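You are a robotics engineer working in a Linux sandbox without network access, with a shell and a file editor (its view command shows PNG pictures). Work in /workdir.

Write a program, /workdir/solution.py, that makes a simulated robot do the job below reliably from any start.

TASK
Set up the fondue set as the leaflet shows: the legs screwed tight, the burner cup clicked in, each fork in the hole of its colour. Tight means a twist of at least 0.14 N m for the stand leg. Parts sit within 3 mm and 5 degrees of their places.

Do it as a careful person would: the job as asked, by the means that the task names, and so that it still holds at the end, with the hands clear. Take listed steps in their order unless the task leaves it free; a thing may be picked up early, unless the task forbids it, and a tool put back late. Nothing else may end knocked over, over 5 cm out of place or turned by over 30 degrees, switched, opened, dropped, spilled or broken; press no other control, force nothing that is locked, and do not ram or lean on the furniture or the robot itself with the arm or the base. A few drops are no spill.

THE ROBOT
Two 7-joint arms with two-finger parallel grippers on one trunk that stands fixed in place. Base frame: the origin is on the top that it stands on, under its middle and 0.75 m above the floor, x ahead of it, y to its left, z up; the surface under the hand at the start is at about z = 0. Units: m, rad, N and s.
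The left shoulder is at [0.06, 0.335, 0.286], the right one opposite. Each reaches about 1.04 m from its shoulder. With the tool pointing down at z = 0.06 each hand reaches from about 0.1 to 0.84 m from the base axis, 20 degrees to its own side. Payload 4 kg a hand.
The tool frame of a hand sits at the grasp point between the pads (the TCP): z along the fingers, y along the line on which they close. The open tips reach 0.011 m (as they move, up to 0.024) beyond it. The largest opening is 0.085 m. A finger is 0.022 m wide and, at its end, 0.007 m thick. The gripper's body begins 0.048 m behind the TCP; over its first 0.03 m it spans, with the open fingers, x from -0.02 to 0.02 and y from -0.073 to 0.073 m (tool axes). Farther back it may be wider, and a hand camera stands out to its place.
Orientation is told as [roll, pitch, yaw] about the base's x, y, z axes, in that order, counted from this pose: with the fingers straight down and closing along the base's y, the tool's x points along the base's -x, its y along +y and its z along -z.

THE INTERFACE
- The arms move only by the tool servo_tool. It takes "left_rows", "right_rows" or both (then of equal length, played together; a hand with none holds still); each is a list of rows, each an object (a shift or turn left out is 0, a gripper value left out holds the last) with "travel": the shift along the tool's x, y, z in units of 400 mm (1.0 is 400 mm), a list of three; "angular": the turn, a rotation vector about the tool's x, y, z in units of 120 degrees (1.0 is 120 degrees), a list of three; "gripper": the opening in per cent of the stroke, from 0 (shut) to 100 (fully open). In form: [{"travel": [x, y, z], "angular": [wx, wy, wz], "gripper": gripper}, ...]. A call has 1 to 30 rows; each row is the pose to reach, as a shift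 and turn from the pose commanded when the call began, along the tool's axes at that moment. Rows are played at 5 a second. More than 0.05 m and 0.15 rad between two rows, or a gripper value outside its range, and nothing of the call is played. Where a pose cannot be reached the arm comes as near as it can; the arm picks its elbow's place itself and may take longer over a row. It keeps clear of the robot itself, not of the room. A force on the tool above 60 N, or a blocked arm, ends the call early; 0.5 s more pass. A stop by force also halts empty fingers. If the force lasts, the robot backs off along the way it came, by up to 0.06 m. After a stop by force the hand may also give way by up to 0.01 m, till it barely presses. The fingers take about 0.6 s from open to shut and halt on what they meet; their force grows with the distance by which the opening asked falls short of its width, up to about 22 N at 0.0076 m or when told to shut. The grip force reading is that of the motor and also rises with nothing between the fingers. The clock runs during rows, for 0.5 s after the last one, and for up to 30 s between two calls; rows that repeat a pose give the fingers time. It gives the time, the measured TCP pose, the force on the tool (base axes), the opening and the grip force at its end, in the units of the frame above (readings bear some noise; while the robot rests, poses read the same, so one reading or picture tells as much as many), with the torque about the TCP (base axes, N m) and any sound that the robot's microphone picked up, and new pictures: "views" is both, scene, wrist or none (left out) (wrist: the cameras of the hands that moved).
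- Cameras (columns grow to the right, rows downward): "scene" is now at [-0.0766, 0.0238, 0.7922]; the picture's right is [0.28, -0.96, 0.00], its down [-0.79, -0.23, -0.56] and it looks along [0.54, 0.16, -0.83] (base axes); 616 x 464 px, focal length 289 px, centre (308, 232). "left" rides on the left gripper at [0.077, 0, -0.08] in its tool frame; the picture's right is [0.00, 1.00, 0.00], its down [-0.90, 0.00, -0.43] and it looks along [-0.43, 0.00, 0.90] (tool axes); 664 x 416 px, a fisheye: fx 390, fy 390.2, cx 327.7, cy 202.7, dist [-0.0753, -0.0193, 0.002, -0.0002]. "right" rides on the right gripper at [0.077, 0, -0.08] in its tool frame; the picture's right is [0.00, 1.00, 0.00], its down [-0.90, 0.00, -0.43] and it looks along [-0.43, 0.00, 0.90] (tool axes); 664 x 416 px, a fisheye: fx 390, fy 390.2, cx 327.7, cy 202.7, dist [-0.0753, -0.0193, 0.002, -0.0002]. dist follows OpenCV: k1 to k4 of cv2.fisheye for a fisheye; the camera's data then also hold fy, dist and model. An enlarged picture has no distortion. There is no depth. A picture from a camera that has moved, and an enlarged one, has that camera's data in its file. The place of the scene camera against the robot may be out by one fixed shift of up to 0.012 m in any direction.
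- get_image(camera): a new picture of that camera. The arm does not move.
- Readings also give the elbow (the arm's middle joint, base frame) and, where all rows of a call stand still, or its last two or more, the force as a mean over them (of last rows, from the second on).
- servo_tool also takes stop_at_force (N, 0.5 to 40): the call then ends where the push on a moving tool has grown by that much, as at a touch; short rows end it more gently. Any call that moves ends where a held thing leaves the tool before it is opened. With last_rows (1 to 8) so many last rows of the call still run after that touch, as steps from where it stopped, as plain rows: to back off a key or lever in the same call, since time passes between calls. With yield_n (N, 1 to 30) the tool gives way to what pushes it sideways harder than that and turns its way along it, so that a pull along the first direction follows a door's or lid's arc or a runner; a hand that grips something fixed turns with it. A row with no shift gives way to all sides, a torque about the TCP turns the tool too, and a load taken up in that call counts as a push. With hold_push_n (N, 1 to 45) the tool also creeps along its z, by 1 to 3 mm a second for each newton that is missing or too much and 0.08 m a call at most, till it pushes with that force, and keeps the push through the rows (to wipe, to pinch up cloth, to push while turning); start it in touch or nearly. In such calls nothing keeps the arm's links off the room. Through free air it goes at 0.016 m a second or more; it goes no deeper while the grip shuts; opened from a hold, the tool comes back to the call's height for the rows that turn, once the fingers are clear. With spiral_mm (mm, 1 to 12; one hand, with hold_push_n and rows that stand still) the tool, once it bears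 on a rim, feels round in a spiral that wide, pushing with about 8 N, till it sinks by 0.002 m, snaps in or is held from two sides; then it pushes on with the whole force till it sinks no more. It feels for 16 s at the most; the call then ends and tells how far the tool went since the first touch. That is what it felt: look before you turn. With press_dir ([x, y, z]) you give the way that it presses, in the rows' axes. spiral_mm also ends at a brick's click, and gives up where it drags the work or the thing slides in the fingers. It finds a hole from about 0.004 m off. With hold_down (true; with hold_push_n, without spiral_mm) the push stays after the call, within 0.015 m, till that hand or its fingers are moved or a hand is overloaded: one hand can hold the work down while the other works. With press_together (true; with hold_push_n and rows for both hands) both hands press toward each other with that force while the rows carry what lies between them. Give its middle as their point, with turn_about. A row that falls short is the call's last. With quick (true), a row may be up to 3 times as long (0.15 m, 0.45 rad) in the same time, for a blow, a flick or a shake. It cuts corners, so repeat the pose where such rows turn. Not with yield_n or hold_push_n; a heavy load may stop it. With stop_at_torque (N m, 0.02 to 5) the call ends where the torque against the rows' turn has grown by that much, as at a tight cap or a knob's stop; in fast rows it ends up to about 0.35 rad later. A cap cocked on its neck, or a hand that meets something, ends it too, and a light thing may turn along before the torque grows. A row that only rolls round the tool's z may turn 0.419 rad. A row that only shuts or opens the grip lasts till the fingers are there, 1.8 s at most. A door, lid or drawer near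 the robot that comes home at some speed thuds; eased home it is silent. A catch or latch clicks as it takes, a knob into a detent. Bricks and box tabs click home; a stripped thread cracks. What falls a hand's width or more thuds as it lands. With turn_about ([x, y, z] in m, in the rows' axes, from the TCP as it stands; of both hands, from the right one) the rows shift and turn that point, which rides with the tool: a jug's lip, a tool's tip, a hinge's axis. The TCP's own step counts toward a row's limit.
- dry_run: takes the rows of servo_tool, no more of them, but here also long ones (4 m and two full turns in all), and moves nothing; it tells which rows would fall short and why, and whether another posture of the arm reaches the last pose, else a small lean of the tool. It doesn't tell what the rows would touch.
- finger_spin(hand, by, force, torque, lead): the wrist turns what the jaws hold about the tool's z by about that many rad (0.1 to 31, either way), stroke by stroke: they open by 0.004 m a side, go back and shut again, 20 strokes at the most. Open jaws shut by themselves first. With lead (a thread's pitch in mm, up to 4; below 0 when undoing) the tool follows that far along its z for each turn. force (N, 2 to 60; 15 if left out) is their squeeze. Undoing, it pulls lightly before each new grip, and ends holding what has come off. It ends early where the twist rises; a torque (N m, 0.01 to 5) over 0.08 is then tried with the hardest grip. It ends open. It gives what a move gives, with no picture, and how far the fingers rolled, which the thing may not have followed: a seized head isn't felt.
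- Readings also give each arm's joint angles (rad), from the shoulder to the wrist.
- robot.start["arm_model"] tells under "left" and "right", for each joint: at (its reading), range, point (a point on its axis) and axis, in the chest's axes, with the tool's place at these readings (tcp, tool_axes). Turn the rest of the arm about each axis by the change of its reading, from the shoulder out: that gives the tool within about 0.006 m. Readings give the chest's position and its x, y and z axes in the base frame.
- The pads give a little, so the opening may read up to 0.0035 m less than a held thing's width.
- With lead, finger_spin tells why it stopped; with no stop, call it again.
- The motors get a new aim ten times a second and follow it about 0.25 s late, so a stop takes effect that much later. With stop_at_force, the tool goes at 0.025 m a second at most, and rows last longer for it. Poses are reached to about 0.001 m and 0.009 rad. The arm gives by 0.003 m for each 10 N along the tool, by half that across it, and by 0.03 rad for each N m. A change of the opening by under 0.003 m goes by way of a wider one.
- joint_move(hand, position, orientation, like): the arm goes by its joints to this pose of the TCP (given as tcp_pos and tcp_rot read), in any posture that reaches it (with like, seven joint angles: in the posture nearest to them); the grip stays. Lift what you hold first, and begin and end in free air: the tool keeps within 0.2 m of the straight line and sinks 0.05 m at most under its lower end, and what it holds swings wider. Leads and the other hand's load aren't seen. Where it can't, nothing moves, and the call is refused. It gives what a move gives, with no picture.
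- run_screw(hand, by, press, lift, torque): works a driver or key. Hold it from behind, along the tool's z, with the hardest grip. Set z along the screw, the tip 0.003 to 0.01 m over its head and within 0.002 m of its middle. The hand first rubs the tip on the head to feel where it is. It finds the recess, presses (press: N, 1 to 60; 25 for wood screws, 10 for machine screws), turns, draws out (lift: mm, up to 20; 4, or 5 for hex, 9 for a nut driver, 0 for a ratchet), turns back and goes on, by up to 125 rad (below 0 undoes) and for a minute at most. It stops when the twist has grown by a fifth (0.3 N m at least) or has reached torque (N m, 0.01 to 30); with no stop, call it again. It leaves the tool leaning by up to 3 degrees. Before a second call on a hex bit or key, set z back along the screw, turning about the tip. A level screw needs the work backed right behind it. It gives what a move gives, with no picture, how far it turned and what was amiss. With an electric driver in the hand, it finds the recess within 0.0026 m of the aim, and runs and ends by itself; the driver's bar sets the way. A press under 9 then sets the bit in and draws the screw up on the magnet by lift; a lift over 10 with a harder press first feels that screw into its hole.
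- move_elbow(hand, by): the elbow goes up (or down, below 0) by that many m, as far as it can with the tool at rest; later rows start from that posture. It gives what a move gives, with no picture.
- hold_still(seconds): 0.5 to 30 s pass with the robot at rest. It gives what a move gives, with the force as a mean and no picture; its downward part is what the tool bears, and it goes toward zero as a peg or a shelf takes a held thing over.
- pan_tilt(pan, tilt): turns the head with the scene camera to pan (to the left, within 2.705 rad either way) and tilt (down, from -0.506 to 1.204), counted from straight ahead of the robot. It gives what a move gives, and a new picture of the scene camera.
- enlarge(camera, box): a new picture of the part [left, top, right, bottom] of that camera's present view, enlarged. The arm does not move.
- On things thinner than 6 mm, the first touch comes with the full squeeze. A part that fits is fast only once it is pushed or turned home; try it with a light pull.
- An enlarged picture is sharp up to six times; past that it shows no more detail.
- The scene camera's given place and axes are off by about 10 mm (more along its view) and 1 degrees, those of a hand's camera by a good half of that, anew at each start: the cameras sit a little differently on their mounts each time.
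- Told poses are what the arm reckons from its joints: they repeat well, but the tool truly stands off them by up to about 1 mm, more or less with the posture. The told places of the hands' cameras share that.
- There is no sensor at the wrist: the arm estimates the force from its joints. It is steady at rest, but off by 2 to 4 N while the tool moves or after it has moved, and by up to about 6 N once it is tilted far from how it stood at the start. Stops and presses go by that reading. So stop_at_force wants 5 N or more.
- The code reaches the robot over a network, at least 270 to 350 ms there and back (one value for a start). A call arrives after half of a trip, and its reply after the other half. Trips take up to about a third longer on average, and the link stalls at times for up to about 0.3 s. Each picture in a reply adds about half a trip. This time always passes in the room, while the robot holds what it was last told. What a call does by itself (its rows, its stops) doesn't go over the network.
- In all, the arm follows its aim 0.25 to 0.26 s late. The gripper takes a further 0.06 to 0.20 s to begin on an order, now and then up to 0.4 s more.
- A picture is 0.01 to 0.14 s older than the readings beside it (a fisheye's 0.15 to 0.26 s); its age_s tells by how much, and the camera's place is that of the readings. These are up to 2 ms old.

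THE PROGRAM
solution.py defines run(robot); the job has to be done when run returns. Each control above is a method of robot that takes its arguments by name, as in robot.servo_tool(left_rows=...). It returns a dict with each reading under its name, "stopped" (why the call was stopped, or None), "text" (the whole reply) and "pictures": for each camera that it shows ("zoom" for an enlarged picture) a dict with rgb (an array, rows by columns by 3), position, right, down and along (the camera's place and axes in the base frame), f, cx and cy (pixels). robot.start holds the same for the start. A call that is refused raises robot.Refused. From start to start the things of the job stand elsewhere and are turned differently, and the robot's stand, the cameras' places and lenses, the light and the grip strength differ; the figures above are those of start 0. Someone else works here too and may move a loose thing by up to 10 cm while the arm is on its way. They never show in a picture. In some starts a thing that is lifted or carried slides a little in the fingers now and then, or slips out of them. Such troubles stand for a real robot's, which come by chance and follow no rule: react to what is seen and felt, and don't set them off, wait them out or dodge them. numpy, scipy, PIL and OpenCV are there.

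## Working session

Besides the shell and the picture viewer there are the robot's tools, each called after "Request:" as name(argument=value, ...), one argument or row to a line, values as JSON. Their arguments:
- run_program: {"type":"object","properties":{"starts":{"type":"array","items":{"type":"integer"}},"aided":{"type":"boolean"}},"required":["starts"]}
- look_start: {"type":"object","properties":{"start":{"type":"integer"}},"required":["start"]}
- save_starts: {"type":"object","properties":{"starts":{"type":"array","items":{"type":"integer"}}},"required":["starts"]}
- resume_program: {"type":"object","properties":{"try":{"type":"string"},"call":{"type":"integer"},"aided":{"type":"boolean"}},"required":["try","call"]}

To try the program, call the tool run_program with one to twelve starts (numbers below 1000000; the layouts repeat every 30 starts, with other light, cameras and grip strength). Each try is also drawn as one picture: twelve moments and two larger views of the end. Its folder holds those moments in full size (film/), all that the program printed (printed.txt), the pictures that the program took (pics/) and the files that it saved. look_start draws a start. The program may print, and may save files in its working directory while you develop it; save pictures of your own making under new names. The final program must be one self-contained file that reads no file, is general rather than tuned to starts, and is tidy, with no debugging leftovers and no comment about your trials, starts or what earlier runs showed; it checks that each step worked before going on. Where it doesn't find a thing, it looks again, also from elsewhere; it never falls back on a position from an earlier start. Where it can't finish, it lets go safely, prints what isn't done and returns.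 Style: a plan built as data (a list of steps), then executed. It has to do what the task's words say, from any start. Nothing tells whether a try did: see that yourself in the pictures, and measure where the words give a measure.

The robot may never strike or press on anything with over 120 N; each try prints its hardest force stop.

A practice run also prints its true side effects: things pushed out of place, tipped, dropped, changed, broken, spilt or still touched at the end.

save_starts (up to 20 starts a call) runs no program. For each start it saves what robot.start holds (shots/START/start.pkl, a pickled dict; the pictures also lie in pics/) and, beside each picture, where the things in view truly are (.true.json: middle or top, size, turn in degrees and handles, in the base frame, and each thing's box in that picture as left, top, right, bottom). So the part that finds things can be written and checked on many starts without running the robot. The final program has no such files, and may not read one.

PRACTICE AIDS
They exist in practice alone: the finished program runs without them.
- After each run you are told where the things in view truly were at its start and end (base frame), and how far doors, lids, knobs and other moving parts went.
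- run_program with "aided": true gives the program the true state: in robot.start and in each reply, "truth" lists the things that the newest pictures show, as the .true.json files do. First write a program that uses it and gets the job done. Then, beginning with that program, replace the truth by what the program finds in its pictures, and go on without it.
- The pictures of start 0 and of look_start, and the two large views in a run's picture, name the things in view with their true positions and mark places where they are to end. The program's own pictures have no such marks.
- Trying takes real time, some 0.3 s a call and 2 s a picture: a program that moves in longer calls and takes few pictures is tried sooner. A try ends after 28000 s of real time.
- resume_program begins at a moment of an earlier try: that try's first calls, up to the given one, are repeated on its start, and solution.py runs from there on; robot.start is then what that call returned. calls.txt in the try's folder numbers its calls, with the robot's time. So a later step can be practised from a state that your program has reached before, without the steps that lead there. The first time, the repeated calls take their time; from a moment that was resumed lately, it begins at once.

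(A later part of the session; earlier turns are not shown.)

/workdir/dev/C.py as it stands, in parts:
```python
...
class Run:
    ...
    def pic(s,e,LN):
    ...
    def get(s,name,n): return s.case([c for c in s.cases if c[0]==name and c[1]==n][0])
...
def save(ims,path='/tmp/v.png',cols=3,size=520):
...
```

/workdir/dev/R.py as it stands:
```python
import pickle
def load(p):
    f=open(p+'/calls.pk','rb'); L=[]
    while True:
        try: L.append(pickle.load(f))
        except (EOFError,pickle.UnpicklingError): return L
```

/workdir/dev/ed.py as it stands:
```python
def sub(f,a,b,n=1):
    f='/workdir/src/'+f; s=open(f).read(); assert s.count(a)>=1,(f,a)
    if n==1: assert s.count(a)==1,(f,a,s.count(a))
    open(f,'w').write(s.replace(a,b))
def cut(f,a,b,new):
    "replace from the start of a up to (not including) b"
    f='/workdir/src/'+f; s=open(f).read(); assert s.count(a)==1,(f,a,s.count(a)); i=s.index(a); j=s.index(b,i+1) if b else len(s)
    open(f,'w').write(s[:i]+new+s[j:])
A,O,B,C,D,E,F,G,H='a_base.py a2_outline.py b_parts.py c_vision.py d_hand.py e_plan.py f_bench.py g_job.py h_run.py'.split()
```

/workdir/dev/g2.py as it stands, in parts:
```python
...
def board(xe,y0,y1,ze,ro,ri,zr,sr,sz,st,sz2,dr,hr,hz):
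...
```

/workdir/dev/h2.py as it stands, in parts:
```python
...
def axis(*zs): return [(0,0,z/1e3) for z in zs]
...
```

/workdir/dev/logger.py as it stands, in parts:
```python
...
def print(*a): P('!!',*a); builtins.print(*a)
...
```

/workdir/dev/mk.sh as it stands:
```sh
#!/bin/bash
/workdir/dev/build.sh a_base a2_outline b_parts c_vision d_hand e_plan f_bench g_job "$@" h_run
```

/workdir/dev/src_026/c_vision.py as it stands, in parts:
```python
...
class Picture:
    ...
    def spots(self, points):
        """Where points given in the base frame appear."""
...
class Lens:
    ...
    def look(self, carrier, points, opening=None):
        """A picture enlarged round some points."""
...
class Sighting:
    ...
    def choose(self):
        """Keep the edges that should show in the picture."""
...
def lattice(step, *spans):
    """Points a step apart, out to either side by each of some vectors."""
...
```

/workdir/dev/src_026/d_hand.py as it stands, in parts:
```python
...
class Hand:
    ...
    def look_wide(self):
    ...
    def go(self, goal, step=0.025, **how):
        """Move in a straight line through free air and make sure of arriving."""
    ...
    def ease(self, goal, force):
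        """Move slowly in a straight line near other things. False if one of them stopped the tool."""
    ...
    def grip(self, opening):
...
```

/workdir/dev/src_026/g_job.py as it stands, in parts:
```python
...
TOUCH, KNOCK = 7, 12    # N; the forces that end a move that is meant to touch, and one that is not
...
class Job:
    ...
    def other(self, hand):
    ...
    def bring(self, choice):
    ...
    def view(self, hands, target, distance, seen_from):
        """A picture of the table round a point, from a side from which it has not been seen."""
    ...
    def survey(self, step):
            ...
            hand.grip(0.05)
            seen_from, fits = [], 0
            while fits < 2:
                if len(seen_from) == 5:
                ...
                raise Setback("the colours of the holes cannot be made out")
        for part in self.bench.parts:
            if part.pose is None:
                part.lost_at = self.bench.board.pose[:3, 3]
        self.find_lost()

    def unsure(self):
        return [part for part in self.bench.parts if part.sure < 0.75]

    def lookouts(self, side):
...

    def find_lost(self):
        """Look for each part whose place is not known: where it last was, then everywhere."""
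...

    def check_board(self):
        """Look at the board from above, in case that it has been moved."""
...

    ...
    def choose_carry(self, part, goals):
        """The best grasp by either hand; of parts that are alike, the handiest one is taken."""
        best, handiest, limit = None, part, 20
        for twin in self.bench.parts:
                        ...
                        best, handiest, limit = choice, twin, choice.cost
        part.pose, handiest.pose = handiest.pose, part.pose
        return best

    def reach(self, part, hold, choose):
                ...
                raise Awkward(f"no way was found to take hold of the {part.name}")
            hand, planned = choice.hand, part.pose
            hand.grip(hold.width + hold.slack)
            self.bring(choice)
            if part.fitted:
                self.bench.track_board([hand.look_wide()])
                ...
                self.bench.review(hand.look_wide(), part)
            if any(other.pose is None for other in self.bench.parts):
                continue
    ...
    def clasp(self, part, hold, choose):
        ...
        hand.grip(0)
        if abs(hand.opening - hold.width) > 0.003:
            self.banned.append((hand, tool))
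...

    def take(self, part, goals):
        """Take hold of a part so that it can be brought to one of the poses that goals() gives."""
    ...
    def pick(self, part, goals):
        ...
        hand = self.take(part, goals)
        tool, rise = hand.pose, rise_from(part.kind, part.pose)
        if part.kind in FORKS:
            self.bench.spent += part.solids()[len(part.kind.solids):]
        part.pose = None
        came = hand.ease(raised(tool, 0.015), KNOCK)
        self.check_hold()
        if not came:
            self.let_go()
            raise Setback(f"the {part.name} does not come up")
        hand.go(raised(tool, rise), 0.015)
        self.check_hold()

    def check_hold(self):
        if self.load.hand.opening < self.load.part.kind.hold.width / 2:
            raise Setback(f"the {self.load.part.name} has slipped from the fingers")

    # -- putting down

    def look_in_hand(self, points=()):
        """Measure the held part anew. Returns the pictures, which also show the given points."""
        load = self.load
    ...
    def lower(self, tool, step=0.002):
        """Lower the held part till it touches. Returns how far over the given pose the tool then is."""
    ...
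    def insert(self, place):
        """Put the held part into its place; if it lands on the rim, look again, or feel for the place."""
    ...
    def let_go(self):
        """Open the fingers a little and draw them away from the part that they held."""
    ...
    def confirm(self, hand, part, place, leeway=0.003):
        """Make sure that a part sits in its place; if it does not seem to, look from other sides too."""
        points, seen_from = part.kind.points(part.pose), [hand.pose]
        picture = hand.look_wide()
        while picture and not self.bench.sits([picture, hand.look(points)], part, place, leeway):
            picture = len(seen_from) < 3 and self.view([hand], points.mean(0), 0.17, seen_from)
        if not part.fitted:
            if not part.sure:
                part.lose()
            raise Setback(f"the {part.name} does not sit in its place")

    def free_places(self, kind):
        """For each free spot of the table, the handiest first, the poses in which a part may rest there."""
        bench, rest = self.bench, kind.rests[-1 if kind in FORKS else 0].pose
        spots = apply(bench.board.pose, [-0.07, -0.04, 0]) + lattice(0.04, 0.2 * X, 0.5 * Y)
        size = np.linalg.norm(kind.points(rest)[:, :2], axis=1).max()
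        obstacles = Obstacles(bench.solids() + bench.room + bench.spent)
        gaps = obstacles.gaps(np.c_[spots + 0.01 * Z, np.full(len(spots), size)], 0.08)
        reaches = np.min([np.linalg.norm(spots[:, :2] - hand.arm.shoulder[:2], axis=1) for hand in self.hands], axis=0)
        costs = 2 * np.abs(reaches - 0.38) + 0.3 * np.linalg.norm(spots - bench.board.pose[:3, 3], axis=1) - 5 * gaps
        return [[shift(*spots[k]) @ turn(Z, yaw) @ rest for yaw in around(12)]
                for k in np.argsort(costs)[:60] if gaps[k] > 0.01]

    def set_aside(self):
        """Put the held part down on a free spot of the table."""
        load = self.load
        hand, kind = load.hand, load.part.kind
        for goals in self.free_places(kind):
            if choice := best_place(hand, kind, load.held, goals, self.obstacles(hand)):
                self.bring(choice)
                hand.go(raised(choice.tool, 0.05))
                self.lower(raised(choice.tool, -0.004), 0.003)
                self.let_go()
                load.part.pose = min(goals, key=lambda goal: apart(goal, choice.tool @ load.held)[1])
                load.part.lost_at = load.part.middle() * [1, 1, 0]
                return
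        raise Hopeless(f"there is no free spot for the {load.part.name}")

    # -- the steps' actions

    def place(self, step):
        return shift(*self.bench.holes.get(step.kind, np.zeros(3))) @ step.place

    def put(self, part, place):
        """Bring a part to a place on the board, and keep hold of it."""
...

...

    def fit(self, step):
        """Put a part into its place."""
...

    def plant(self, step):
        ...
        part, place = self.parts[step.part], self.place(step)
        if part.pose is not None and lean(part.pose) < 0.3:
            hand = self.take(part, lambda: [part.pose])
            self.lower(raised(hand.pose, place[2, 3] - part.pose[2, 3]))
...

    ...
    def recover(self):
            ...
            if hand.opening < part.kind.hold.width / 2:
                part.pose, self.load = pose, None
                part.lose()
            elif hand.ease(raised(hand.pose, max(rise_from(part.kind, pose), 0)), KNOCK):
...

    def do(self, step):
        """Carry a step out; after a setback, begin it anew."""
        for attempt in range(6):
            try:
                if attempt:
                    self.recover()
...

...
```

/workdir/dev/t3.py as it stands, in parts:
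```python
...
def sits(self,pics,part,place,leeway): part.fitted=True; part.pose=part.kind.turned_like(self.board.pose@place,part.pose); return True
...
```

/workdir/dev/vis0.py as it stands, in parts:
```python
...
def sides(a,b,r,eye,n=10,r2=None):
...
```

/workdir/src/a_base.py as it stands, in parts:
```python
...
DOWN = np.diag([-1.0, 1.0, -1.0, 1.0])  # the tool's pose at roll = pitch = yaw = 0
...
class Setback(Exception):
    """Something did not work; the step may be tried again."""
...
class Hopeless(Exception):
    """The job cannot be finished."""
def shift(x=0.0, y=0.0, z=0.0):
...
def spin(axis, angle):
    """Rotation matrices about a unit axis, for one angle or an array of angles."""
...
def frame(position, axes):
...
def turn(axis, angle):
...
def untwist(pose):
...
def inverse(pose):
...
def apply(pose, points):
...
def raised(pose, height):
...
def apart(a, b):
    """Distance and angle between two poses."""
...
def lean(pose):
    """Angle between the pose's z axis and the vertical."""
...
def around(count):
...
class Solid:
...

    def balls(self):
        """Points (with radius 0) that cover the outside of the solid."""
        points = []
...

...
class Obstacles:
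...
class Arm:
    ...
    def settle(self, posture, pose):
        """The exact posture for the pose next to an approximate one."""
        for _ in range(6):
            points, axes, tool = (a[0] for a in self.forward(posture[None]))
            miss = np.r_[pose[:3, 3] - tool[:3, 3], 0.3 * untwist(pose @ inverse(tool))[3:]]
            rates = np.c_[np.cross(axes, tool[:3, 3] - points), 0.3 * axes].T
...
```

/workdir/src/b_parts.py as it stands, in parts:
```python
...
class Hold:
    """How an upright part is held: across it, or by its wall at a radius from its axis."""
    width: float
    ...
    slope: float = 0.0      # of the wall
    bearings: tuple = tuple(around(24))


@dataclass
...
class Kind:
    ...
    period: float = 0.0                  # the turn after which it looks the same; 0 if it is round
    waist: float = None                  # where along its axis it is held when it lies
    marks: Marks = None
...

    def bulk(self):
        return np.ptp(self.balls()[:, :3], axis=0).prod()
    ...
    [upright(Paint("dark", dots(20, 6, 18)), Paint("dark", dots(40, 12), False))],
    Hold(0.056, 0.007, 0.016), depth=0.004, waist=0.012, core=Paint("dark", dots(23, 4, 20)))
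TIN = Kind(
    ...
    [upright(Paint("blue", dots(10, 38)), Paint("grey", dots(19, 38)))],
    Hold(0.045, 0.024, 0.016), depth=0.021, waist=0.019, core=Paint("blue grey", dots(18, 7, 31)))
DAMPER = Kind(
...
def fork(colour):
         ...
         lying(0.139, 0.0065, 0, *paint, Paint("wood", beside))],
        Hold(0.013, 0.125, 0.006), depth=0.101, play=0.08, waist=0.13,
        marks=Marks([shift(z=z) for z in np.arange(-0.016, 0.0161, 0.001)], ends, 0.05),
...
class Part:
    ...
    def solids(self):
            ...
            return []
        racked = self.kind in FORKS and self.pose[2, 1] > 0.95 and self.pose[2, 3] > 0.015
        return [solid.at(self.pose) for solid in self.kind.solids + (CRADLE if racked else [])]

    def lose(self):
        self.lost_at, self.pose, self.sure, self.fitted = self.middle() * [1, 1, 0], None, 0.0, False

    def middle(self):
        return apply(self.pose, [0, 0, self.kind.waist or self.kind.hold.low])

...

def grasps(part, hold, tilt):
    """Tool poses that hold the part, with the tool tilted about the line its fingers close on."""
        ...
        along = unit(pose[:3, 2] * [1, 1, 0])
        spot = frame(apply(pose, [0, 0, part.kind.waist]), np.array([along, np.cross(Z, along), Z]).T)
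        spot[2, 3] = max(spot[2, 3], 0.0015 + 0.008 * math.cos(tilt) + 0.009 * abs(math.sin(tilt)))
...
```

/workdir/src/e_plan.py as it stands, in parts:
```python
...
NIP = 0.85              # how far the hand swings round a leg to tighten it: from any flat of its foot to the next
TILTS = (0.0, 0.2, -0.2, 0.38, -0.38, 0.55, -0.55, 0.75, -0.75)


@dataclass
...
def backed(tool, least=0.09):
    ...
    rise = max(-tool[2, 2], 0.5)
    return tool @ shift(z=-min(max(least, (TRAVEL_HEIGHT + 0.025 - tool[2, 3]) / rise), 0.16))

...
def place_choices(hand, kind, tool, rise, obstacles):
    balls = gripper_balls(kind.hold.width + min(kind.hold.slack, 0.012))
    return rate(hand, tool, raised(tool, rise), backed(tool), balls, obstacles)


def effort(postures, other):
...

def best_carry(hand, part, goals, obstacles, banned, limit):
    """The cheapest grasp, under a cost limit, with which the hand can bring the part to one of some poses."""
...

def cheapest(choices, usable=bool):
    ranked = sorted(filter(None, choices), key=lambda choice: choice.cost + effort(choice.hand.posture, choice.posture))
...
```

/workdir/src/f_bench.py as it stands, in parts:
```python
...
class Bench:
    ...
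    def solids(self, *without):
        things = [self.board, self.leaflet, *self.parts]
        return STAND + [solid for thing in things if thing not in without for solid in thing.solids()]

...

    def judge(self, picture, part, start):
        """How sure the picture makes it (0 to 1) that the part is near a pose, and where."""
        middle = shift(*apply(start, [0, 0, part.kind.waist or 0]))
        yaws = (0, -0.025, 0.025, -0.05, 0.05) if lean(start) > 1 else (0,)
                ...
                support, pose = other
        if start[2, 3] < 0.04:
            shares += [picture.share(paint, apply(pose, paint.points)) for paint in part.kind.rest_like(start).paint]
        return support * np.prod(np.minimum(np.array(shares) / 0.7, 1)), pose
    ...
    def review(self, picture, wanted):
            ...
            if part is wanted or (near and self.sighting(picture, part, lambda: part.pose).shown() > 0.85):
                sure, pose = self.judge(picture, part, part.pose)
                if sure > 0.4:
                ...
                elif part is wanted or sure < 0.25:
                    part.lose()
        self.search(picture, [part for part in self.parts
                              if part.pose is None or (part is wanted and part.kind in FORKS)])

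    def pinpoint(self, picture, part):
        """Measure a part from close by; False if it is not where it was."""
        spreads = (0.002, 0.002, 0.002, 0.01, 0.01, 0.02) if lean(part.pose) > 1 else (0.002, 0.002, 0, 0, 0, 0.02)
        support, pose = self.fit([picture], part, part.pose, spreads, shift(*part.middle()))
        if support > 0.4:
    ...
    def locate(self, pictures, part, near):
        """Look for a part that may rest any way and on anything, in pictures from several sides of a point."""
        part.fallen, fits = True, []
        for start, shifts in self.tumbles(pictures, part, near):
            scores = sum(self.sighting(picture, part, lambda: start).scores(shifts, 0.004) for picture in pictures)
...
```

```bash
cd /workdir/dev; cat > /tmp/e1.py <<'EOF'
from ed import *
cut(B,'def grasps(part, hold, tilt):',None,'''def overhang(tilt):
    """How far tilted fingertips reach down past the point where they grip."""
    return 0.008 * abs(math.cos(tilt)) + 0.009 * abs(math.sin(tilt))


def grasps(part, hold, tilt):
    """Tool poses that hold the part, with the tool tilted about the line its fingers close on."""
    pose, bearings, tools = part.pose, hold.bearings, []
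    if 0.5 < lean(pose) < 2.6:
        level = math.atan2(pose[2, 1], pose[2, 0])
        bearings = [level + side + roll for roll in (0, 0.15, -0.15, 0.27, -0.27, 0.37, -0.37) for side in (0, math.pi)]
    for bearing in bearings:
        axes = pose @ turn(Z, bearing)
        slant = tilt + math.atan2(axes[2, 0], axes[2, 2])
        height = hold.low + overhang(slant) if math.cos(slant) > 0.2 else part.kind.waist
        spot = axes @ shift(0, hold.radius, height) @ turn(X, -hold.slope) @ turn(Y, slant)
        spot[2, 3] = max(spot[2, 3], 0.0015 + overhang(tilt))
        tools.append(spot @ DOWN @ shift(z=0.008 - fingertip(hold.width)))
    return tools
''')
sub(B,'Hold(0.013, 0.125, 0.006), depth=0.101','Hold(0.013, 0.119, 0.006), depth=0.101')
sub(B,'''    waist: float = None                  # where along its axis it is held when it lies''','''    waist: float = 0.0                   # where along its axis it is held when it has fallen over''')
sub(B,'''self.kind.waist or self.kind.hold.low])''','''self.kind.waist])''')
sub(B,'''        racked = self.kind in FORKS and self.pose[2, 1] > 0.95 and self.pose[2, 3] > 0.015
''','''        racked = self.kind in FORKS and not self.fallen and self.pose[2, 1] > 0.95 and self.pose[2, 3] > 0.015
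''')
sub(B,'''    def lose(self):
        self.lost_at, self.pose, self.sure, self.fitted = self.middle() * [1, 1, 0], None, 0.0, False
''','''    def lose(self, fallen=False):
        self.lost_at, self.pose, self.sure, self.fitted = self.middle() * [1, 1, 0], None, 0.0, False
        self.fallen |= fallen
''')
sub(F,'part.kind.waist or 0]','part.kind.waist]')
EOF
python3 /tmp/e1.py; tail -30 ../runs/026_start130/out.txt; cat V.py | head -20
```

```text
   lower #560 short -1.5 F [ 3.4 -0.9  2.2] 
   track_board #564 [-0.1  0.2 -0.4  0.0 -0.0  0.0] 0.83/264
   sits #564 True [-1.0  0.8 -0.8  0.3  0.1 -0.1]  0.84/75 0.92/75
== put the green fork into its hole #564 t 1364.6 cpu 53
   choose_carry #564 right cost 4.3 tilt 0.38 at [ 313.4 -555.9   22.0] cpu 2.2 
   review #570 0.84   0.93/97 0.94/97 0.93/96 0.93/96
   pinpoint #572 True [ 0.5 -0.8  0.2 -0.5 -0.1  0.0]  0.92/96
 # 580 servo_tool 1394.3 stopped in row 8 (right hand): the held thing left the tool
!! Setback (put the green fork into its hole): the right hand fell short by 0.025 m: stopped in row 8 (right hand): the held thing left the tool; the commanded pose is now the measured one.
   search #584 found ['green fork'] 0.95/91 0.95/91 0.95/91 0.95/91
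   choose_carry #584 NONE cpu 0.4 
   choose_carry #584 NONE cpu 0.5 
!! Setback (put the green fork into its hole): no way was found to take hold of the green fork.
   track_board #586 [ 0.1  0.1  0.0  0.0 -0.0 -0.1] 0.94/267
   choose_carry #586 NONE cpu 0.4 
   choose_carry #586 NONE cpu 0.4 
!! Setback (put the green fork into its hole): no way was found to take hold of the green fork.
   track_board #588 [ 0.1 -0.1  0.2  0.0 -0.0 -0.0] 0.94/269
   choose_carry #588 NONE cpu 0.4 
   choose_carry #588 NONE cpu 0.4 
!! Setback (put the green fork into its hole): no way was found to take hold of the green fork.
   track_board #590 [-0.0 -0.1  0.1  0.0 -0.0  0.0] 0.93/269
   choose_carry #590 NONE cpu 0.5 
   choose_carry #590 NONE cpu 0.4 
!! Setback (put the green fork into its hole): no way was found to take hold of the green fork.
   track_board #592 [-0.2  0.1  0.1  0.0 -0.0 -0.0] 0.94/269
   choose_carry #592 NONE cpu 0.5 
   choose_carry #592 NONE cpu 0.4 
!! Setback (put the green fork into its hole): no way was found to take hold of the green fork.
!! Stopped: it failed too often. Not done: put the green fork into its hole; put the blue fork into its hole; put the white fork into its hole; put the purple fork into its hole; look the set over; clear the hands away.
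import sys,pickle,time,json,glob; sys.path.insert(0,'/workdir/dev')
from sheet import sheet
for f in ('a_base','a2_outline','b_parts','c_vision'): exec(open(f'/workdir/src/{f}.py').read())
np.set_printoptions(precision=2,suppress=True,linewidth=200)
def rpose(r,h): return frame(r[h+'_tcp_pos'],Rotation.from_euler('xyz',r[h+'_tcp_rot']).as_matrix())@DOWN
def lenses(start):
    class R: pass
    R.start=start; R.robot=R
    return {h:Lens(R,h,rpose(start,h) if h!='scene' else camera_pose(start['pictures']['scene']),[.005]*3+[.01]*3) for h in ('left','right','scene')}
def shot(s): return pickle.load(open(f'/workdir/shots/{s}/start.pkl','rb'))
def draw(sightings,scale=1):
    im=cv2.resize(sightings[0].picture.rgb,None,fx=scale,fy=scale,interpolation=cv2.INTER_AREA if scale<1 else cv2.INTER_CUBIC)
    for s in sightings:
        s.measure(3); ok=(np.abs(s.misses())<1)&(s.strengths>3)
        for u,o in zip((s.pixels()+0.5)*scale-0.5,ok): cv2.circle(im,(int(u[0]*8),int(u[1]*8)),9,(0,255,0) if o else (255,0,255),-1,cv2.LINE_AA,3)
    return im
def old(run): return pickle.load(open(f'/workdir/runs/{run}/log.pkl','rb'))
def oldpic(e,LN,told=False):
    p=e['pic']; r=e['read']
    h=min(('left','right'),key=lambda h:np.linalg.norm(np.array(r[h+'_tcp_pos'])-p['position']))Traceback (most recent call last):
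  File "/tmp/e1.py", line 1, in <module>
    from ed import *
ModuleNotFoundError: No module named 'ed'
```

```bash
cd /workdir/dev; PYTHONPATH=. python3 /tmp/e1.py; cat > /tmp/t130.py <<'EOF'
import sys; sys.path.insert(0,'/workdir/dev')
from C import *
r=Run('026_start130')
b0,a0,_=r.get('pinpoint',572); old=a0[1]; spent=old.solids()[4:]
b,a,_=r.get('search',584); pic=a[0]; b.search(pic,a[1]); part=a[1][0]
print(untwist(inverse(old.pose)@part.pose)*[1e3,1e3,1e3,57,57,57])
for p in b.parts:
    if p.kind in FORKS and not p.fitted: print(p.name,untwist(inverse(part.pose)@p.pose)*[1e3,1e3,1e3,57,57,57])
part.fallen=True
ob=Obstacles(b.solids(part)+spent+b.room)
for slack in (.006,.003):
  balls=gripper_balls(.013+slack)
  for dz in (-.015,0,.01,.02,.03,.04):
    for up in (0,.003):
        best=(-1,)
        for tilt in (0,.2,-.2,.38,-.38,.55,-.55):
            for t in grasps(part,part.kind.hold,tilt):
                t=raised(shift(*part.pose[:3,2]*dz)@t,up)
                best=max(best,(ob.gaps(carried(t,balls)).min()*1e3,tilt,t[2,1]))
        print(slack,dz,up,np.round(best,2))
px=pic.spots(part.middle()[None])[0].astype(int)
save([np.pad(pic.rgb,((200,200),(200,200),(0,0)))[px[1]+50:px[1]+350,px[0]+50:px[0]+350]],cols=1,size=700)
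EOF
python3 /tmp/t130.py
```

```text
[11.27  0.    8.58 -0.   -3.26 -0.  ]
green fork [0. 0. 0. 0. 0. 0.]
blue fork [ 84.65   0.   -13.45   0.     3.09   0.  ]
white fork [117.02   0.   -15.34   0.     2.89   0.  ]
purple fork [20.21  0.   -9.97  0.    3.37  0.  ]
0.006 -0.015 0 [-0.26  0.    0.15]
0.006 -0.015 0.003 [ 1.52 -0.55 -0.27]
0.006 0 0 [-0.99  0.2  -0.15]
0.006 0 0.003 [-0.58 -0.2   0.27]
0.006 0.01 0 [-1]
0.006 0.01 0.003 [-0.97  0.    0.  ]
0.006 0.02 0 [-1]
0.006 0.02 0.003 [-0.65  0.55  0.36]
0.006 0.03 0 [1.87 0.55 0.36]
0.006 0.03 0.003 [2.35 0.2  0.27]
0.006 0.04 0 [5.67 0.2  0.27]
0.006 0.04 0.003 [7.44 0.55 0.15]
0.003 -0.015 0 [0.72 0.55 0.15]
0.003 -0.015 0.003 [2.09 0.55 0.27]
0.003 0 0 [-0.9   0.2  -0.36]
0.003 0 0.003 [ 0.17  0.55 -0.36]
0.003 0.01 0 [-1]
0.003 0.01 0.003 [-1]
0.003 0.02 0 [-1]
0.003 0.02 0.003 [-1]
0.003 0.03 0 [ 2.82  0.55 -0.27]
0.003 0.03 0.003 [ 3.2   0.55 -0.15]
0.003 0.04 0 [5.99 0.2  0.27]
0.003 0.04 0.003 [8.57 0.2  0.27]
```

```bash
cd /workdir/dev; cat > /tmp/e2.py <<'EOF'
from ed import *
import re
s=open('/workdir/src/'+B).read()
s=re.sub(r', waist=[0-9.]+','',s); open('/workdir/src/'+B,'w').write(s)
sub(B,'''    waist: float = 0.0                   # where along its axis it is held when it has fallen over
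''','')
sub(B,'self.kind.waist])','self.kind.hold.low])')
sub(F,'part.kind.waist]','part.kind.hold.low]')
sub(B,'''    """How an upright part is held: across it, or by its wall at a radius from its axis."""''','''    """How a part is held: across it, or by its wall at a radius from its axis."""''')
sub(B,'''    bearings: tuple = tuple(around(24))
''','''    bearings: tuple = tuple(around(24))
    spare: tuple = ()       # shifts along its axis to other places where it may be held once it has fallen
''')
sub(B,'Hold(0.016, 0.037, 0.022), depth=0.008, core','Hold(0.016, 0.037, 0.022, spare=(0.02, -0.015)), depth=0.008,\n    core')
sub(B,'Hold(0.056, 0.007, 0.016)','Hold(0.056, 0.007, 0.016, spare=(0.008,))')
sub(B,'Hold(0.045, 0.024, 0.016)','Hold(0.045, 0.024, 0.016, spare=(-0.018,))')
sub(B,'Hold(0.013, 0.119, 0.006)','Hold(0.013, 0.119, 0.006, spare=(0.015, -0.015, 0.03, 0.04))')
cut(B,'''    for bearing in bearings:
        axes''',None,'''    for low in hold.low + np.array([0, *(hold.spare if part.fallen else ())]):
        for axes in (pose @ turn(Z, bearing) for bearing in bearings):
            slant = tilt + math.atan2(axes[2, 0], axes[2, 2])
            spot = axes @ shift(0, hold.radius, low + overhang(slant)) @ turn(X, -hold.slope) @ turn(Y, slant)
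            spot[2, 3] = max(spot[2, 3], 0.0015 + overhang(tilt))
            tools.append(spot @ DOWN @ shift(z=0.008 - fingertip(hold.width)))
    return tools
''')
sub(B,'''        bearings = [level + side + roll for roll in (0, 0.15, -0.15, 0.27, -0.27, 0.37, -0.37) for side in (0, math.pi)]''',
'''        bearings = [level + roll + side for roll in ROLLS for side in (0, math.pi)]''')
sub(B,'''def overhang(tilt):''','''ROLLS = (0.0, 0.15, -0.15, 0.27, -0.27, 0.37, -0.37)     # how far from level the fingers may close on a lying part


def overhang(tilt):''')
sub(B,'''    def bulk(self):''','''    def laid(self, pose):
        """A pose shifted so that the part touches the table, with its middle over the origin."""
        points = self.points(pose)
        return shift(*-points[:, :2].mean(0), -points[:, 2].min()) @ pose

    def bulk(self):''')

# planning
sub(E,'''TILTS = (0.0, 0.2, -0.2, 0.38, -0.38, 0.55, -0.55, 0.75, -0.75)
''','''TILTS = (0.0, 0.2, -0.2, 0.38, -0.38, 0.55, -0.55, 0.75, -0.75)
STEEP_TILTS = (0.66, -0.66, 0.88, -0.88, 1.0, -1.0)    # more of them, for a part that has fallen
''')
sub(E,'/ rise), 0.16))','/ rise), 0.24))')
sub(E,'''    balls = gripper_balls(kind.hold.width + min(kind.hold.slack, 0.012))
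    return rate(''','''    balls = gripper_balls(kind.hold.width + min(kind.hold.slack, 0.012))
    if (carried(tool, balls) @ [0, 0, 1, -1]).min() < 0:
        return []
    return rate(''')
cut(E,'def best_carry(','def cheapest(','''def strain(part, tool, righting):
    """What speaks against a grasp, by how the tool slants against the vertical and against the part's axis."""
    tilt, slant = np.arccos(np.clip(-tool[:3, 2] @ np.c_[Z, part.pose[:3, 2]], -1, 1))
    if part.kind in (LEG, *FORKS) and lean(part.pose) > 1:     # the camera should look down along it once it is upright
        return 2.0 * abs(slant - 1.22) + 3.0 * abs(tool[2, 1]) + 3.0 * (tool[:3, 0] @ part.pose[:3, 2] < 0)
    return 5.0 * slant if righting else 1.5 * (tilt + slant)


def best_carry(hand, part, goals, obstacles, banned, limit):
    """The cheapest grasp, under a cost limit, with which the hand can bring the part to one of some poses.
    With no poses given, it is the grasp that allows the part to be turned the farthest towards upright."""
    best, known = None, {}
    for tilt in TILTS + (STEEP_TILTS if part.fallen else ()):
        for tool in grasps(part, part.kind.hold, tilt):
            extra = strain(part, tool, not goals)
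            if extra >= limit or any(hand is h and apart(tool, pose)[1] < 0.14 for h, pose in banned):
                continue
            picks = pick_choices(hand, part, part.kind.hold, tool, obstacles)
            if not picks or picks[0].cost + extra >= limit:
                continue
            places = [] if goals else [Choice(0.0, hand, tool, tool, hand.posture)]
            for end in goals:
                pose = end @ inverse(part.pose) @ tool
                key = (np.round(pose, 3) + 0.0).tobytes()
                if key not in known:
                    known[key] = place_choices(hand, part.kind, pose, rise_from(part.kind, end), obstacles)
                places += known[key]
            if not places:
                continue
            postures, costs = np.array([c.posture for c in places]), np.array([c.cost for c in places])
            for pick in picks:
                pick.cost += extra + effort(hand.posture, pick.posture) + (costs + effort(postures, pick.posture)).min()
                if pick.cost < limit:
                    best, limit = pick, pick.cost
    return best


def way_out(balls, rise, obstacles):
    """The least shift across the table after which some balls can be lifted past what is over them."""
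    least = min(obstacles.gaps(balls).min(), 0) - 0.002
    for distance in (0.0, 0.02, 0.04, 0.07, 0.11, 0.16):
        for aside in np.unique(np.round(distance * spin(Z, around(36))[:, 0], 6), axis=0):
            way = np.vstack([np.linspace(0 * aside, aside, 30), np.linspace(aside, aside + rise * Z, 25)])
            if all(obstacles.gaps(balls + np.r_[point, 0]).min() > least for point in way):
                return aside
    return np.zeros(3)


''')

# bench
sub(F,'''        return STAND + [solid for thing in things if thing not in without for solid in thing.solids()]''',
'''        rack = self.spent if any(part.fallen for part in self.parts) else []
        return STAND + rack + [solid for thing in things if thing not in without for solid in thing.solids()]

    def lost(self):
        return [part for part in self.parts if part.pose is None]''')
sub(F,'''    def judge(self, picture, part, start):
        """How sure the picture makes it (0 to 1) that the part is near a pose, and where."""''',
'''    def judge(self, picture, part, start, at_rest=True):
        """How sure the picture makes it (0 to 1) that the part is near a pose, and where."""''')
sub(F,'        if start[2, 3] < 0.04:\n','        if at_rest and start[2, 3] < 0.04:\n')
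sub(F,'self.judge(picture, part, part.pose)','self.judge(picture, part, part.pose, not part.fallen)')
sub(F,'''        self.search(picture, [part for part in self.parts
                              if part.pose is None or (part is wanted and part.kind in FORKS)])''',
'''        self.search(picture, [part for part in self.parts
                              if not part.fallen and (part.pose is None or (part is wanted and part.kind in FORKS))])''')
sub(F,'''        spreads = (0.002, 0.002, 0.002, 0.01, 0.01, 0.02) if lean(part.pose) > 1 else (0.002, 0.002, 0, 0, 0, 0.02)
''','''        free = part.fallen or lean(part.pose) > 1
        spreads = (0.002, 0.002, 0.002, 0.01, 0.01, 0.02) if free else (0.002, 0.002, 0, 0, 0, 0.02)
''')
sub(F,'''        part.fallen, fits = True, []
''','''        fits = []
''')

# job
cut(G,'''        for part in self.bench.parts:
            if part.pose is None:
                part.lost_at''','''    def unsure(''','''        for part in self.bench.lost():
            part.lost_at = self.bench.board.pose[:3, 3]
        self.find_lost()

''')
cut(G,'    def find_lost(self):','    def check_board(','''    def look_for(self, parts, target, distance, seen_from):
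        """Look for some parts round a point; for those that have fallen, from several sides."""
        fallen = [part for part in parts if part.fallen]
        pictures = [picture for _ in range(3 if fallen else 1)
                    if (picture := self.view(self.hands, target, distance, seen_from))]
        for picture in pictures:
            self.bench.search(picture, parts)
        for part in fallen if len(pictures) > 1 else ():
            self.bench.locate(pictures, part, target)

    def find_lost(self):
        """Look for each part whose place is not known: where it last was, then everywhere."""
        seen_from = {}
        for distance in (0.28, 0.33, 0.2):
            targets = [part.lost_at for part in self.bench.lost()] * 2
            for target in targets + [apply(self.bench.board.pose, [0, -0.04, 0]), *self.lookouts(1), *self.lookouts(-1)]:
                if self.bench.lost():
                    self.look_for(self.bench.lost(), target, distance, seen_from.setdefault(tuple(target), []))
            for part in self.bench.lost():
                part.fallen = True
        if self.bench.lost():
            raise Hopeless(f"the {self.bench.lost()[0].name} was not found")

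''')
sub(G,'best, handiest, limit = None, part, 20','best, handiest, limit = None, part, 20 if goals else 30')
sub(G,'''        part.pose, handiest.pose = handiest.pose, part.pose
''','''        part.pose, handiest.pose = handiest.pose, part.pose
        part.fallen, handiest.fallen = handiest.fallen, part.fallen
''')
sub(G,'''        for _ in range(6):
            self.find_lost()
            choice = choose()''','''        for attempt in range(6):
            self.find_lost()
            choice = choose()''')
sub(G,'''            hand, planned = choice.hand, part.pose
''','''            hand, planned = choice.hand, part.pose
            if attempt and part.fallen:     # it may be hard to make out from this side
                self.banned.append((hand, choice.tool))
''')
sub(G,'if any(other.pose is None for other in self.bench.parts):','if self.bench.lost():')
sub(G,'if abs(hand.opening - hold.width) > 0.003:','if not -0.003 < hand.opening - hold.width < (0.006 if part.fallen else 0.003):')
sub(G,'''                part.lose()
            hand.grip(hold.width + hold.slack)''','''                part.lose(part.fallen)
            hand.grip(hold.width + hold.slack)''') if 0 else None
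cut(G,'''        tool, rise = hand.pose, rise_from(part.kind, part.pose)
''','''    def check_hold(''','''        tool, rise = hand.pose, rise_from(part.kind, part.pose)
        way = [raised(tool, 0.015)]
        if part.fallen:
            balls = np.vstack([carried(part.pose, part.kind.balls()), carried(tool, gripper_balls(hand.opening))])
            aside = way_out(balls + [0, 0, 0.003, 0], rise, self.obstacles(hand, part))
            way = [raised(tool, 0.003), raised(shift(*aside) @ tool, 0.003), raised(shift(*aside) @ tool, rise)]
        elif part.kind in FORKS:
            self.bench.spent += part.solids()[len(part.kind.solids):]
        part.pose = None
        came = all(hand.ease(pose, KNOCK) for pose in way)
        self.check_hold()
        if not came:
            self.banned.append((hand, tool))
            hand.ease(frame([*hand.pose[:2, 3], tool[2, 3]], tool[:3, :3]), TOUCH)
            self.let_go()
            raise Setback(f"the {part.name} does not come up")
        hand.go(raised(way[-1], tool[2, 3] + rise - way[-1][2, 3]), 0.015)
        self.check_hold()

''')
cut(G,'''        points, seen_from = part.kind.points(part.pose), [hand.pose]
''','''    # -- the steps' actions''','''        points, seen_from = part.kind.points(part.pose), [hand.pose]
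        picture, part.fallen = hand.look_wide(), False
        while picture and not self.bench.sits([picture, hand.look(points)], part, place, leeway):
            picture = len(seen_from) < 3 and self.view([hand], points.mean(0), 0.17, seen_from)
        if not part.fitted:
            if not part.sure:
                part.lose(fallen=True)
            raise Setback(f"the {part.name} does not sit in its place")

    def free_places(self, kind, rest):
        """For each free spot of the table, the handiest first, the poses in which a part may rest there."""
        bench = self.bench
        spots = apply(bench.board.pose, [-0.07, -0.04, 0]) + lattice(0.04, 0.2 * X, 0.5 * Y)
        size = np.linalg.norm(kind.points(rest)[:, :2], axis=1).max()
        obstacles = Obstacles(bench.solids() + bench.room + bench.spent)
        gaps = obstacles.gaps(np.c_[spots + 0.01 * Z, np.full(len(spots), size)], 0.08)
        reaches = np.min([np.linalg.norm(spots[:, :2] - hand.arm.shoulder[:2], axis=1) for hand in self.hands], axis=0)
        costs = 2 * np.abs(reaches - 0.38) + 0.3 * np.linalg.norm(spots - bench.board.pose[:3, 3], axis=1) - 5 * gaps
        return [[shift(*spots[k]) @ turn(Z, yaw) @ rest for yaw in around(12)]
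                for k in np.argsort(costs)[:60] if gaps[k] > 0.01]

    def choose_spot(self):
        """How to put the held part down on the table: as it rests, or else as nearly so as the hand can turn it."""
        load = self.load
        kind, obstacles = load.part.kind, self.obstacles(load.hand)
        tipped = [kind.laid(turn(Y, tilt) @ DOWN @ load.held) for tilt in np.arange(-1.2, 1.21, 0.08)]
        for rest in [kind.on_table(), *sorted(tipped, key=lambda pose: abs(lean(pose) - lean(kind.on_table())))]:
            for goals in self.free_places(kind, rest):
                if choice := best_place(load.hand, kind, load.held, goals, obstacles):
                    return choice
        raise Hopeless(f"there is no free spot for the {load.part.name}")

    def set_aside(self):
        """Put the held part down on a free spot of the table."""
        load = self.load
        for _ in range(3):
            choice, held = self.choose_spot(), load.held
            self.bring(choice)
            with suppress(Setback):
                self.look_in_hand()
            if apart(held, load.held)[1] < 0.1:
                break
        self.check_hold()
        load.hand.go(raised(choice.tool, 0.05))
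        self.lower(raised(choice.tool, -0.004), 0.003)
        self.let_go()
        part, rest = load.part, load.part.kind.on_table()
        part.fallen = np.abs((choice.tool @ held - rest)[2]).max() > 0.001 or apart(held, load.held)[1] > 0.1
        part.pose = choice.tool @ held
        part.lost_at = part.middle() * [1, 1, 0]
        if part.fallen:
            part.lose()

''')
sub(B,'''    def balls(self):
        return np.vstack([solid''','''    def on_table(self):
        """The pose in which it is best put down on the table."""
        return self.rests[-1 if self in FORKS else 0].pose

    def balls(self):
        return np.vstack([solid''')
cut(G,'    def put(self, part, place):','    def fit(self, step):','''    def relay(self, part):
        """Move a part to where it is easier to take."""
        try:
            self.pick(part, lambda: sum(self.free_places(part.kind, part.kind.on_table())[:24:4], []))
        except Awkward:
            self.pick(part, list)
        self.set_aside()

    def put(self, part, place):
        """Bring a part to a place on the board, and keep hold of it."""
        part.fitted = False
        for _ in range(3):
            with suppress(Awkward):
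                self.pick(part, lambda: part.kind.turns(self.bench.board.pose @ place))
                self.insert(place)
                return
            self.relay(part)
        raise Setback(f"the {part.name} is still awkward to take")

''')
sub(G,'''        if part.pose is not None and lean(part.pose) < 0.3:
''','''        self.find_lost()
        if lean(part.pose) < 0.3 and np.linalg.norm((part.pose - self.bench.board.pose @ place)[:2, 3]) < 0.02:
''')
sub(G,'''                part.pose, self.load = pose, None
                part.lose()''','''                part.pose, self.load = pose, None
                part.lose(fallen=True)''')
sub(G,'for attempt in range(6):\n            try:','for attempt in range(8):\n            try:')
EOF
PYTHONPATH=. python3 /tmp/e2.py; ./mk.sh logger; export OMP_NUM_THREADS=1 OPENBLAS_NUM_THREADS=1; time python3 t3.py a 3 0 10; grep -c . /tmp/outa.txt; grep 'choose_carry\|!!' /tmp/outa.txt | head -60
```

```text
start 3 16: The fondue set is set up.
   t 1684 calls 401 cpu 36
start 0 16: The fondue set is set up.
   t 1666 calls 387 cpu 40
start 10 16: The fondue set is set up.
   t 1712 calls 407 cpu 38
247
   choose_carry #16 left cost 1.0 tilt 0.00 at [ 204.0 -231.0    0.0] cpu 3.1 
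   choose_carry #86 right cost 1.1 tilt 0.00 at [137.0   1.0   0.0] cpu 3.0 
   choose_carry #151 left cost 1.1 tilt 0.00 at [ 172.0 -127.0    0.0] cpu 1.6 
   choose_carry #218 right cost 2.8 tilt 0.20 at [ 283.0 -427.0    0.0] cpu 1.0 
   choose_carry #245 left cost 3.5 tilt 0.20 at [ 190.0 -364.0    0.0] cpu 1.2 
   choose_carry #270 right cost 2.0 tilt 0.00 at [ 430.0 -709.0    0.0] cpu 1.4 
   choose_carry #298 right cost 0.9 tilt 0.00 at [268.6  60.4   0.0] cpu 0.5 
   choose_carry #321 right cost 1.3 tilt 0.08 at [451.5  49.3   0.0] cpu 1.5 
   choose_carry #344 right cost 1.9 tilt 0.00 at [208.0 238.0   0.0] cpu 1.9 
   choose_carry #367 right cost 2.4 tilt 0.20 at [ 120.0 -528.0    0.0] cpu 1.3 
   choose_carry #393 right cost 3.7 tilt 0.20 at [ 359.5 -505.5   22.0] cpu 1.3 
   choose_carry #417 right cost 5.0 tilt 0.25 at [ 357.5 -409.5   22.0] cpu 0.8 
   choose_carry #444 right cost 5.0 tilt 0.25 at [ 360.5 -569.5   22.0] cpu 1.6 
   choose_carry #471 right cost 5.2 tilt 0.20 at [ 358.5 -473.5   22.0] cpu 1.7 
   choose_carry #498 right cost 4.0 tilt 0.20 at [ 358.5 -441.5   22.0] cpu 1.3 
   choose_carry #526 right cost 4.1 tilt 0.20 at [ 359.5 -537.5   22.0] cpu 1.5 
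!! The fondue set is set up.
   choose_carry #572 right cost 0.9 tilt 0.00 at [113.0 142.0   0.0] cpu 4.1 
   choose_carry #637 right cost 1.1 tilt 0.00 at [219.0  53.0   0.0] cpu 2.8 
   choose_carry #703 left cost 1.1 tilt 0.00 at [ 255.0 -129.0    0.0] cpu 2.1 
   choose_carry #774 right cost 1.9 tilt 0.00 at [135.0  69.0   0.0] cpu 1.9 
   choose_carry #797 left cost 2.6 tilt 0.00 at [ 202.0 -280.0    0.0] cpu 2.0 
   choose_carry #823 right cost 2.3 tilt 0.20 at [ 325.0 -333.0    0.0] cpu 2.4 
   choose_carry #848 right cost 2.2 tilt 0.38 at [206.3 394.4   0.0] cpu 0.3 
   choose_carry #871 left cost 1.2 tilt 0.08 at [445.8 339.1   0.0] cpu 1.2 
   choose_carry #896 left cost 2.3 tilt 0.00 at [203.0 604.0   0.0] cpu 1.5 
   choose_carry #920 right cost 1.3 tilt 0.00 at [ 463.0 -372.0    0.0] cpu 1.5 
   choose_carry #944 right cost 2.9 tilt 0.38 at [ 319.5 -185.5   22.0] cpu 1.7 
   choose_carry #968 right cost 4.9 tilt 0.46 at [321.5 -89.5  22.0] cpu 0.9 
   choose_carry #993 right cost 4.1 tilt 0.38 at [ 319.5 -249.5   22.0] cpu 1.7 
   choose_carry #1019 right cost 4.0 tilt 0.38 at [ 320.5 -153.5   22.0] cpu 1.9 
   choose_carry #1046 right cost 3.2 tilt 0.41 at [ 320.5 -121.5   22.0] cpu 1.3 
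   choose_carry #1072 right cost 3.0 tilt 0.38 at [ 319.5 -217.5   22.0] cpu 1.9 
!! The fondue set is set up.
   choose_carry #1117 left cost 1.0 tilt 0.00 at [ 225.0 -234.0    0.0] cpu 1.9 
   choose_carry #1184 left cost 1.2 tilt 0.00 at [ 231.0 -299.0    0.0] cpu 1.4 
   choose_carry #1252 left cost 2.7 tilt 0.38 at [ 164.0 -319.0    0.0] cpu 1.3 
   choose_carry #1319 NONE cpu 0.9 
   choose_carry #1319 right cost 3.1 tilt 0.55 at [ 166.0 -394.0    0.0] cpu 2.1 
   choose_carry #1340 right cost 2.3 tilt 0.00 at [ 109.0 -678.4    0.0] cpu 1.2 
   choose_carry #1365 right cost 2.9 tilt 0.20 at [ 151.0 -552.0    0.0] cpu 1.3 
   choose_carry #1392 right cost 2.1 tilt 0.00 at [ 619.0 -597.0    0.0] cpu 1.4 
   choose_carry #1417 right cost 0.9 tilt 0.00 at [155.8  74.9   0.0] cpu 0.4 
   choose_carry #1440 right cost 1.2 tilt 0.08 at [437.6  80.0   0.0] cpu 1.5 
   choose_carry #1463 right cost 2.1 tilt 0.00 at [282.0 304.0   0.0] cpu 2.0 
   choose_carry #1486 right cost 1.6 tilt 0.00 at [ 290.0 -698.0    0.0] cpu 1.1 
   choose_carry #1511 right cost 3.3 tilt 0.38 at [ 312.5 -491.0   22.0] cpu 1.8 
   choose_carry #1535 right cost 4.9 tilt 0.41 at [ 312.5 -395.0   22.0] cpu 1.0 
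   choose_carry #1561 right cost 4.5 tilt 0.38 at [ 313.5 -555.0   22.0] cpu 1.9 
   choose_carry #1588 right cost 4.7 tilt 0.38 at [ 312.5 -459.0   22.0] cpu 1.9 
   choose_carry #1615 right cost 3.5 tilt 0.38 at [ 312.5 -427.0   22.0] cpu 1.3 
   choose_carry #1640 right cost 3.4 tilt 0.38 at [ 313.5 -523.0   22.0] cpu 1.8 
!! The fondue set is set up.
real	2m1.440s
user	1m53.812s
sys	0m0.352s
```

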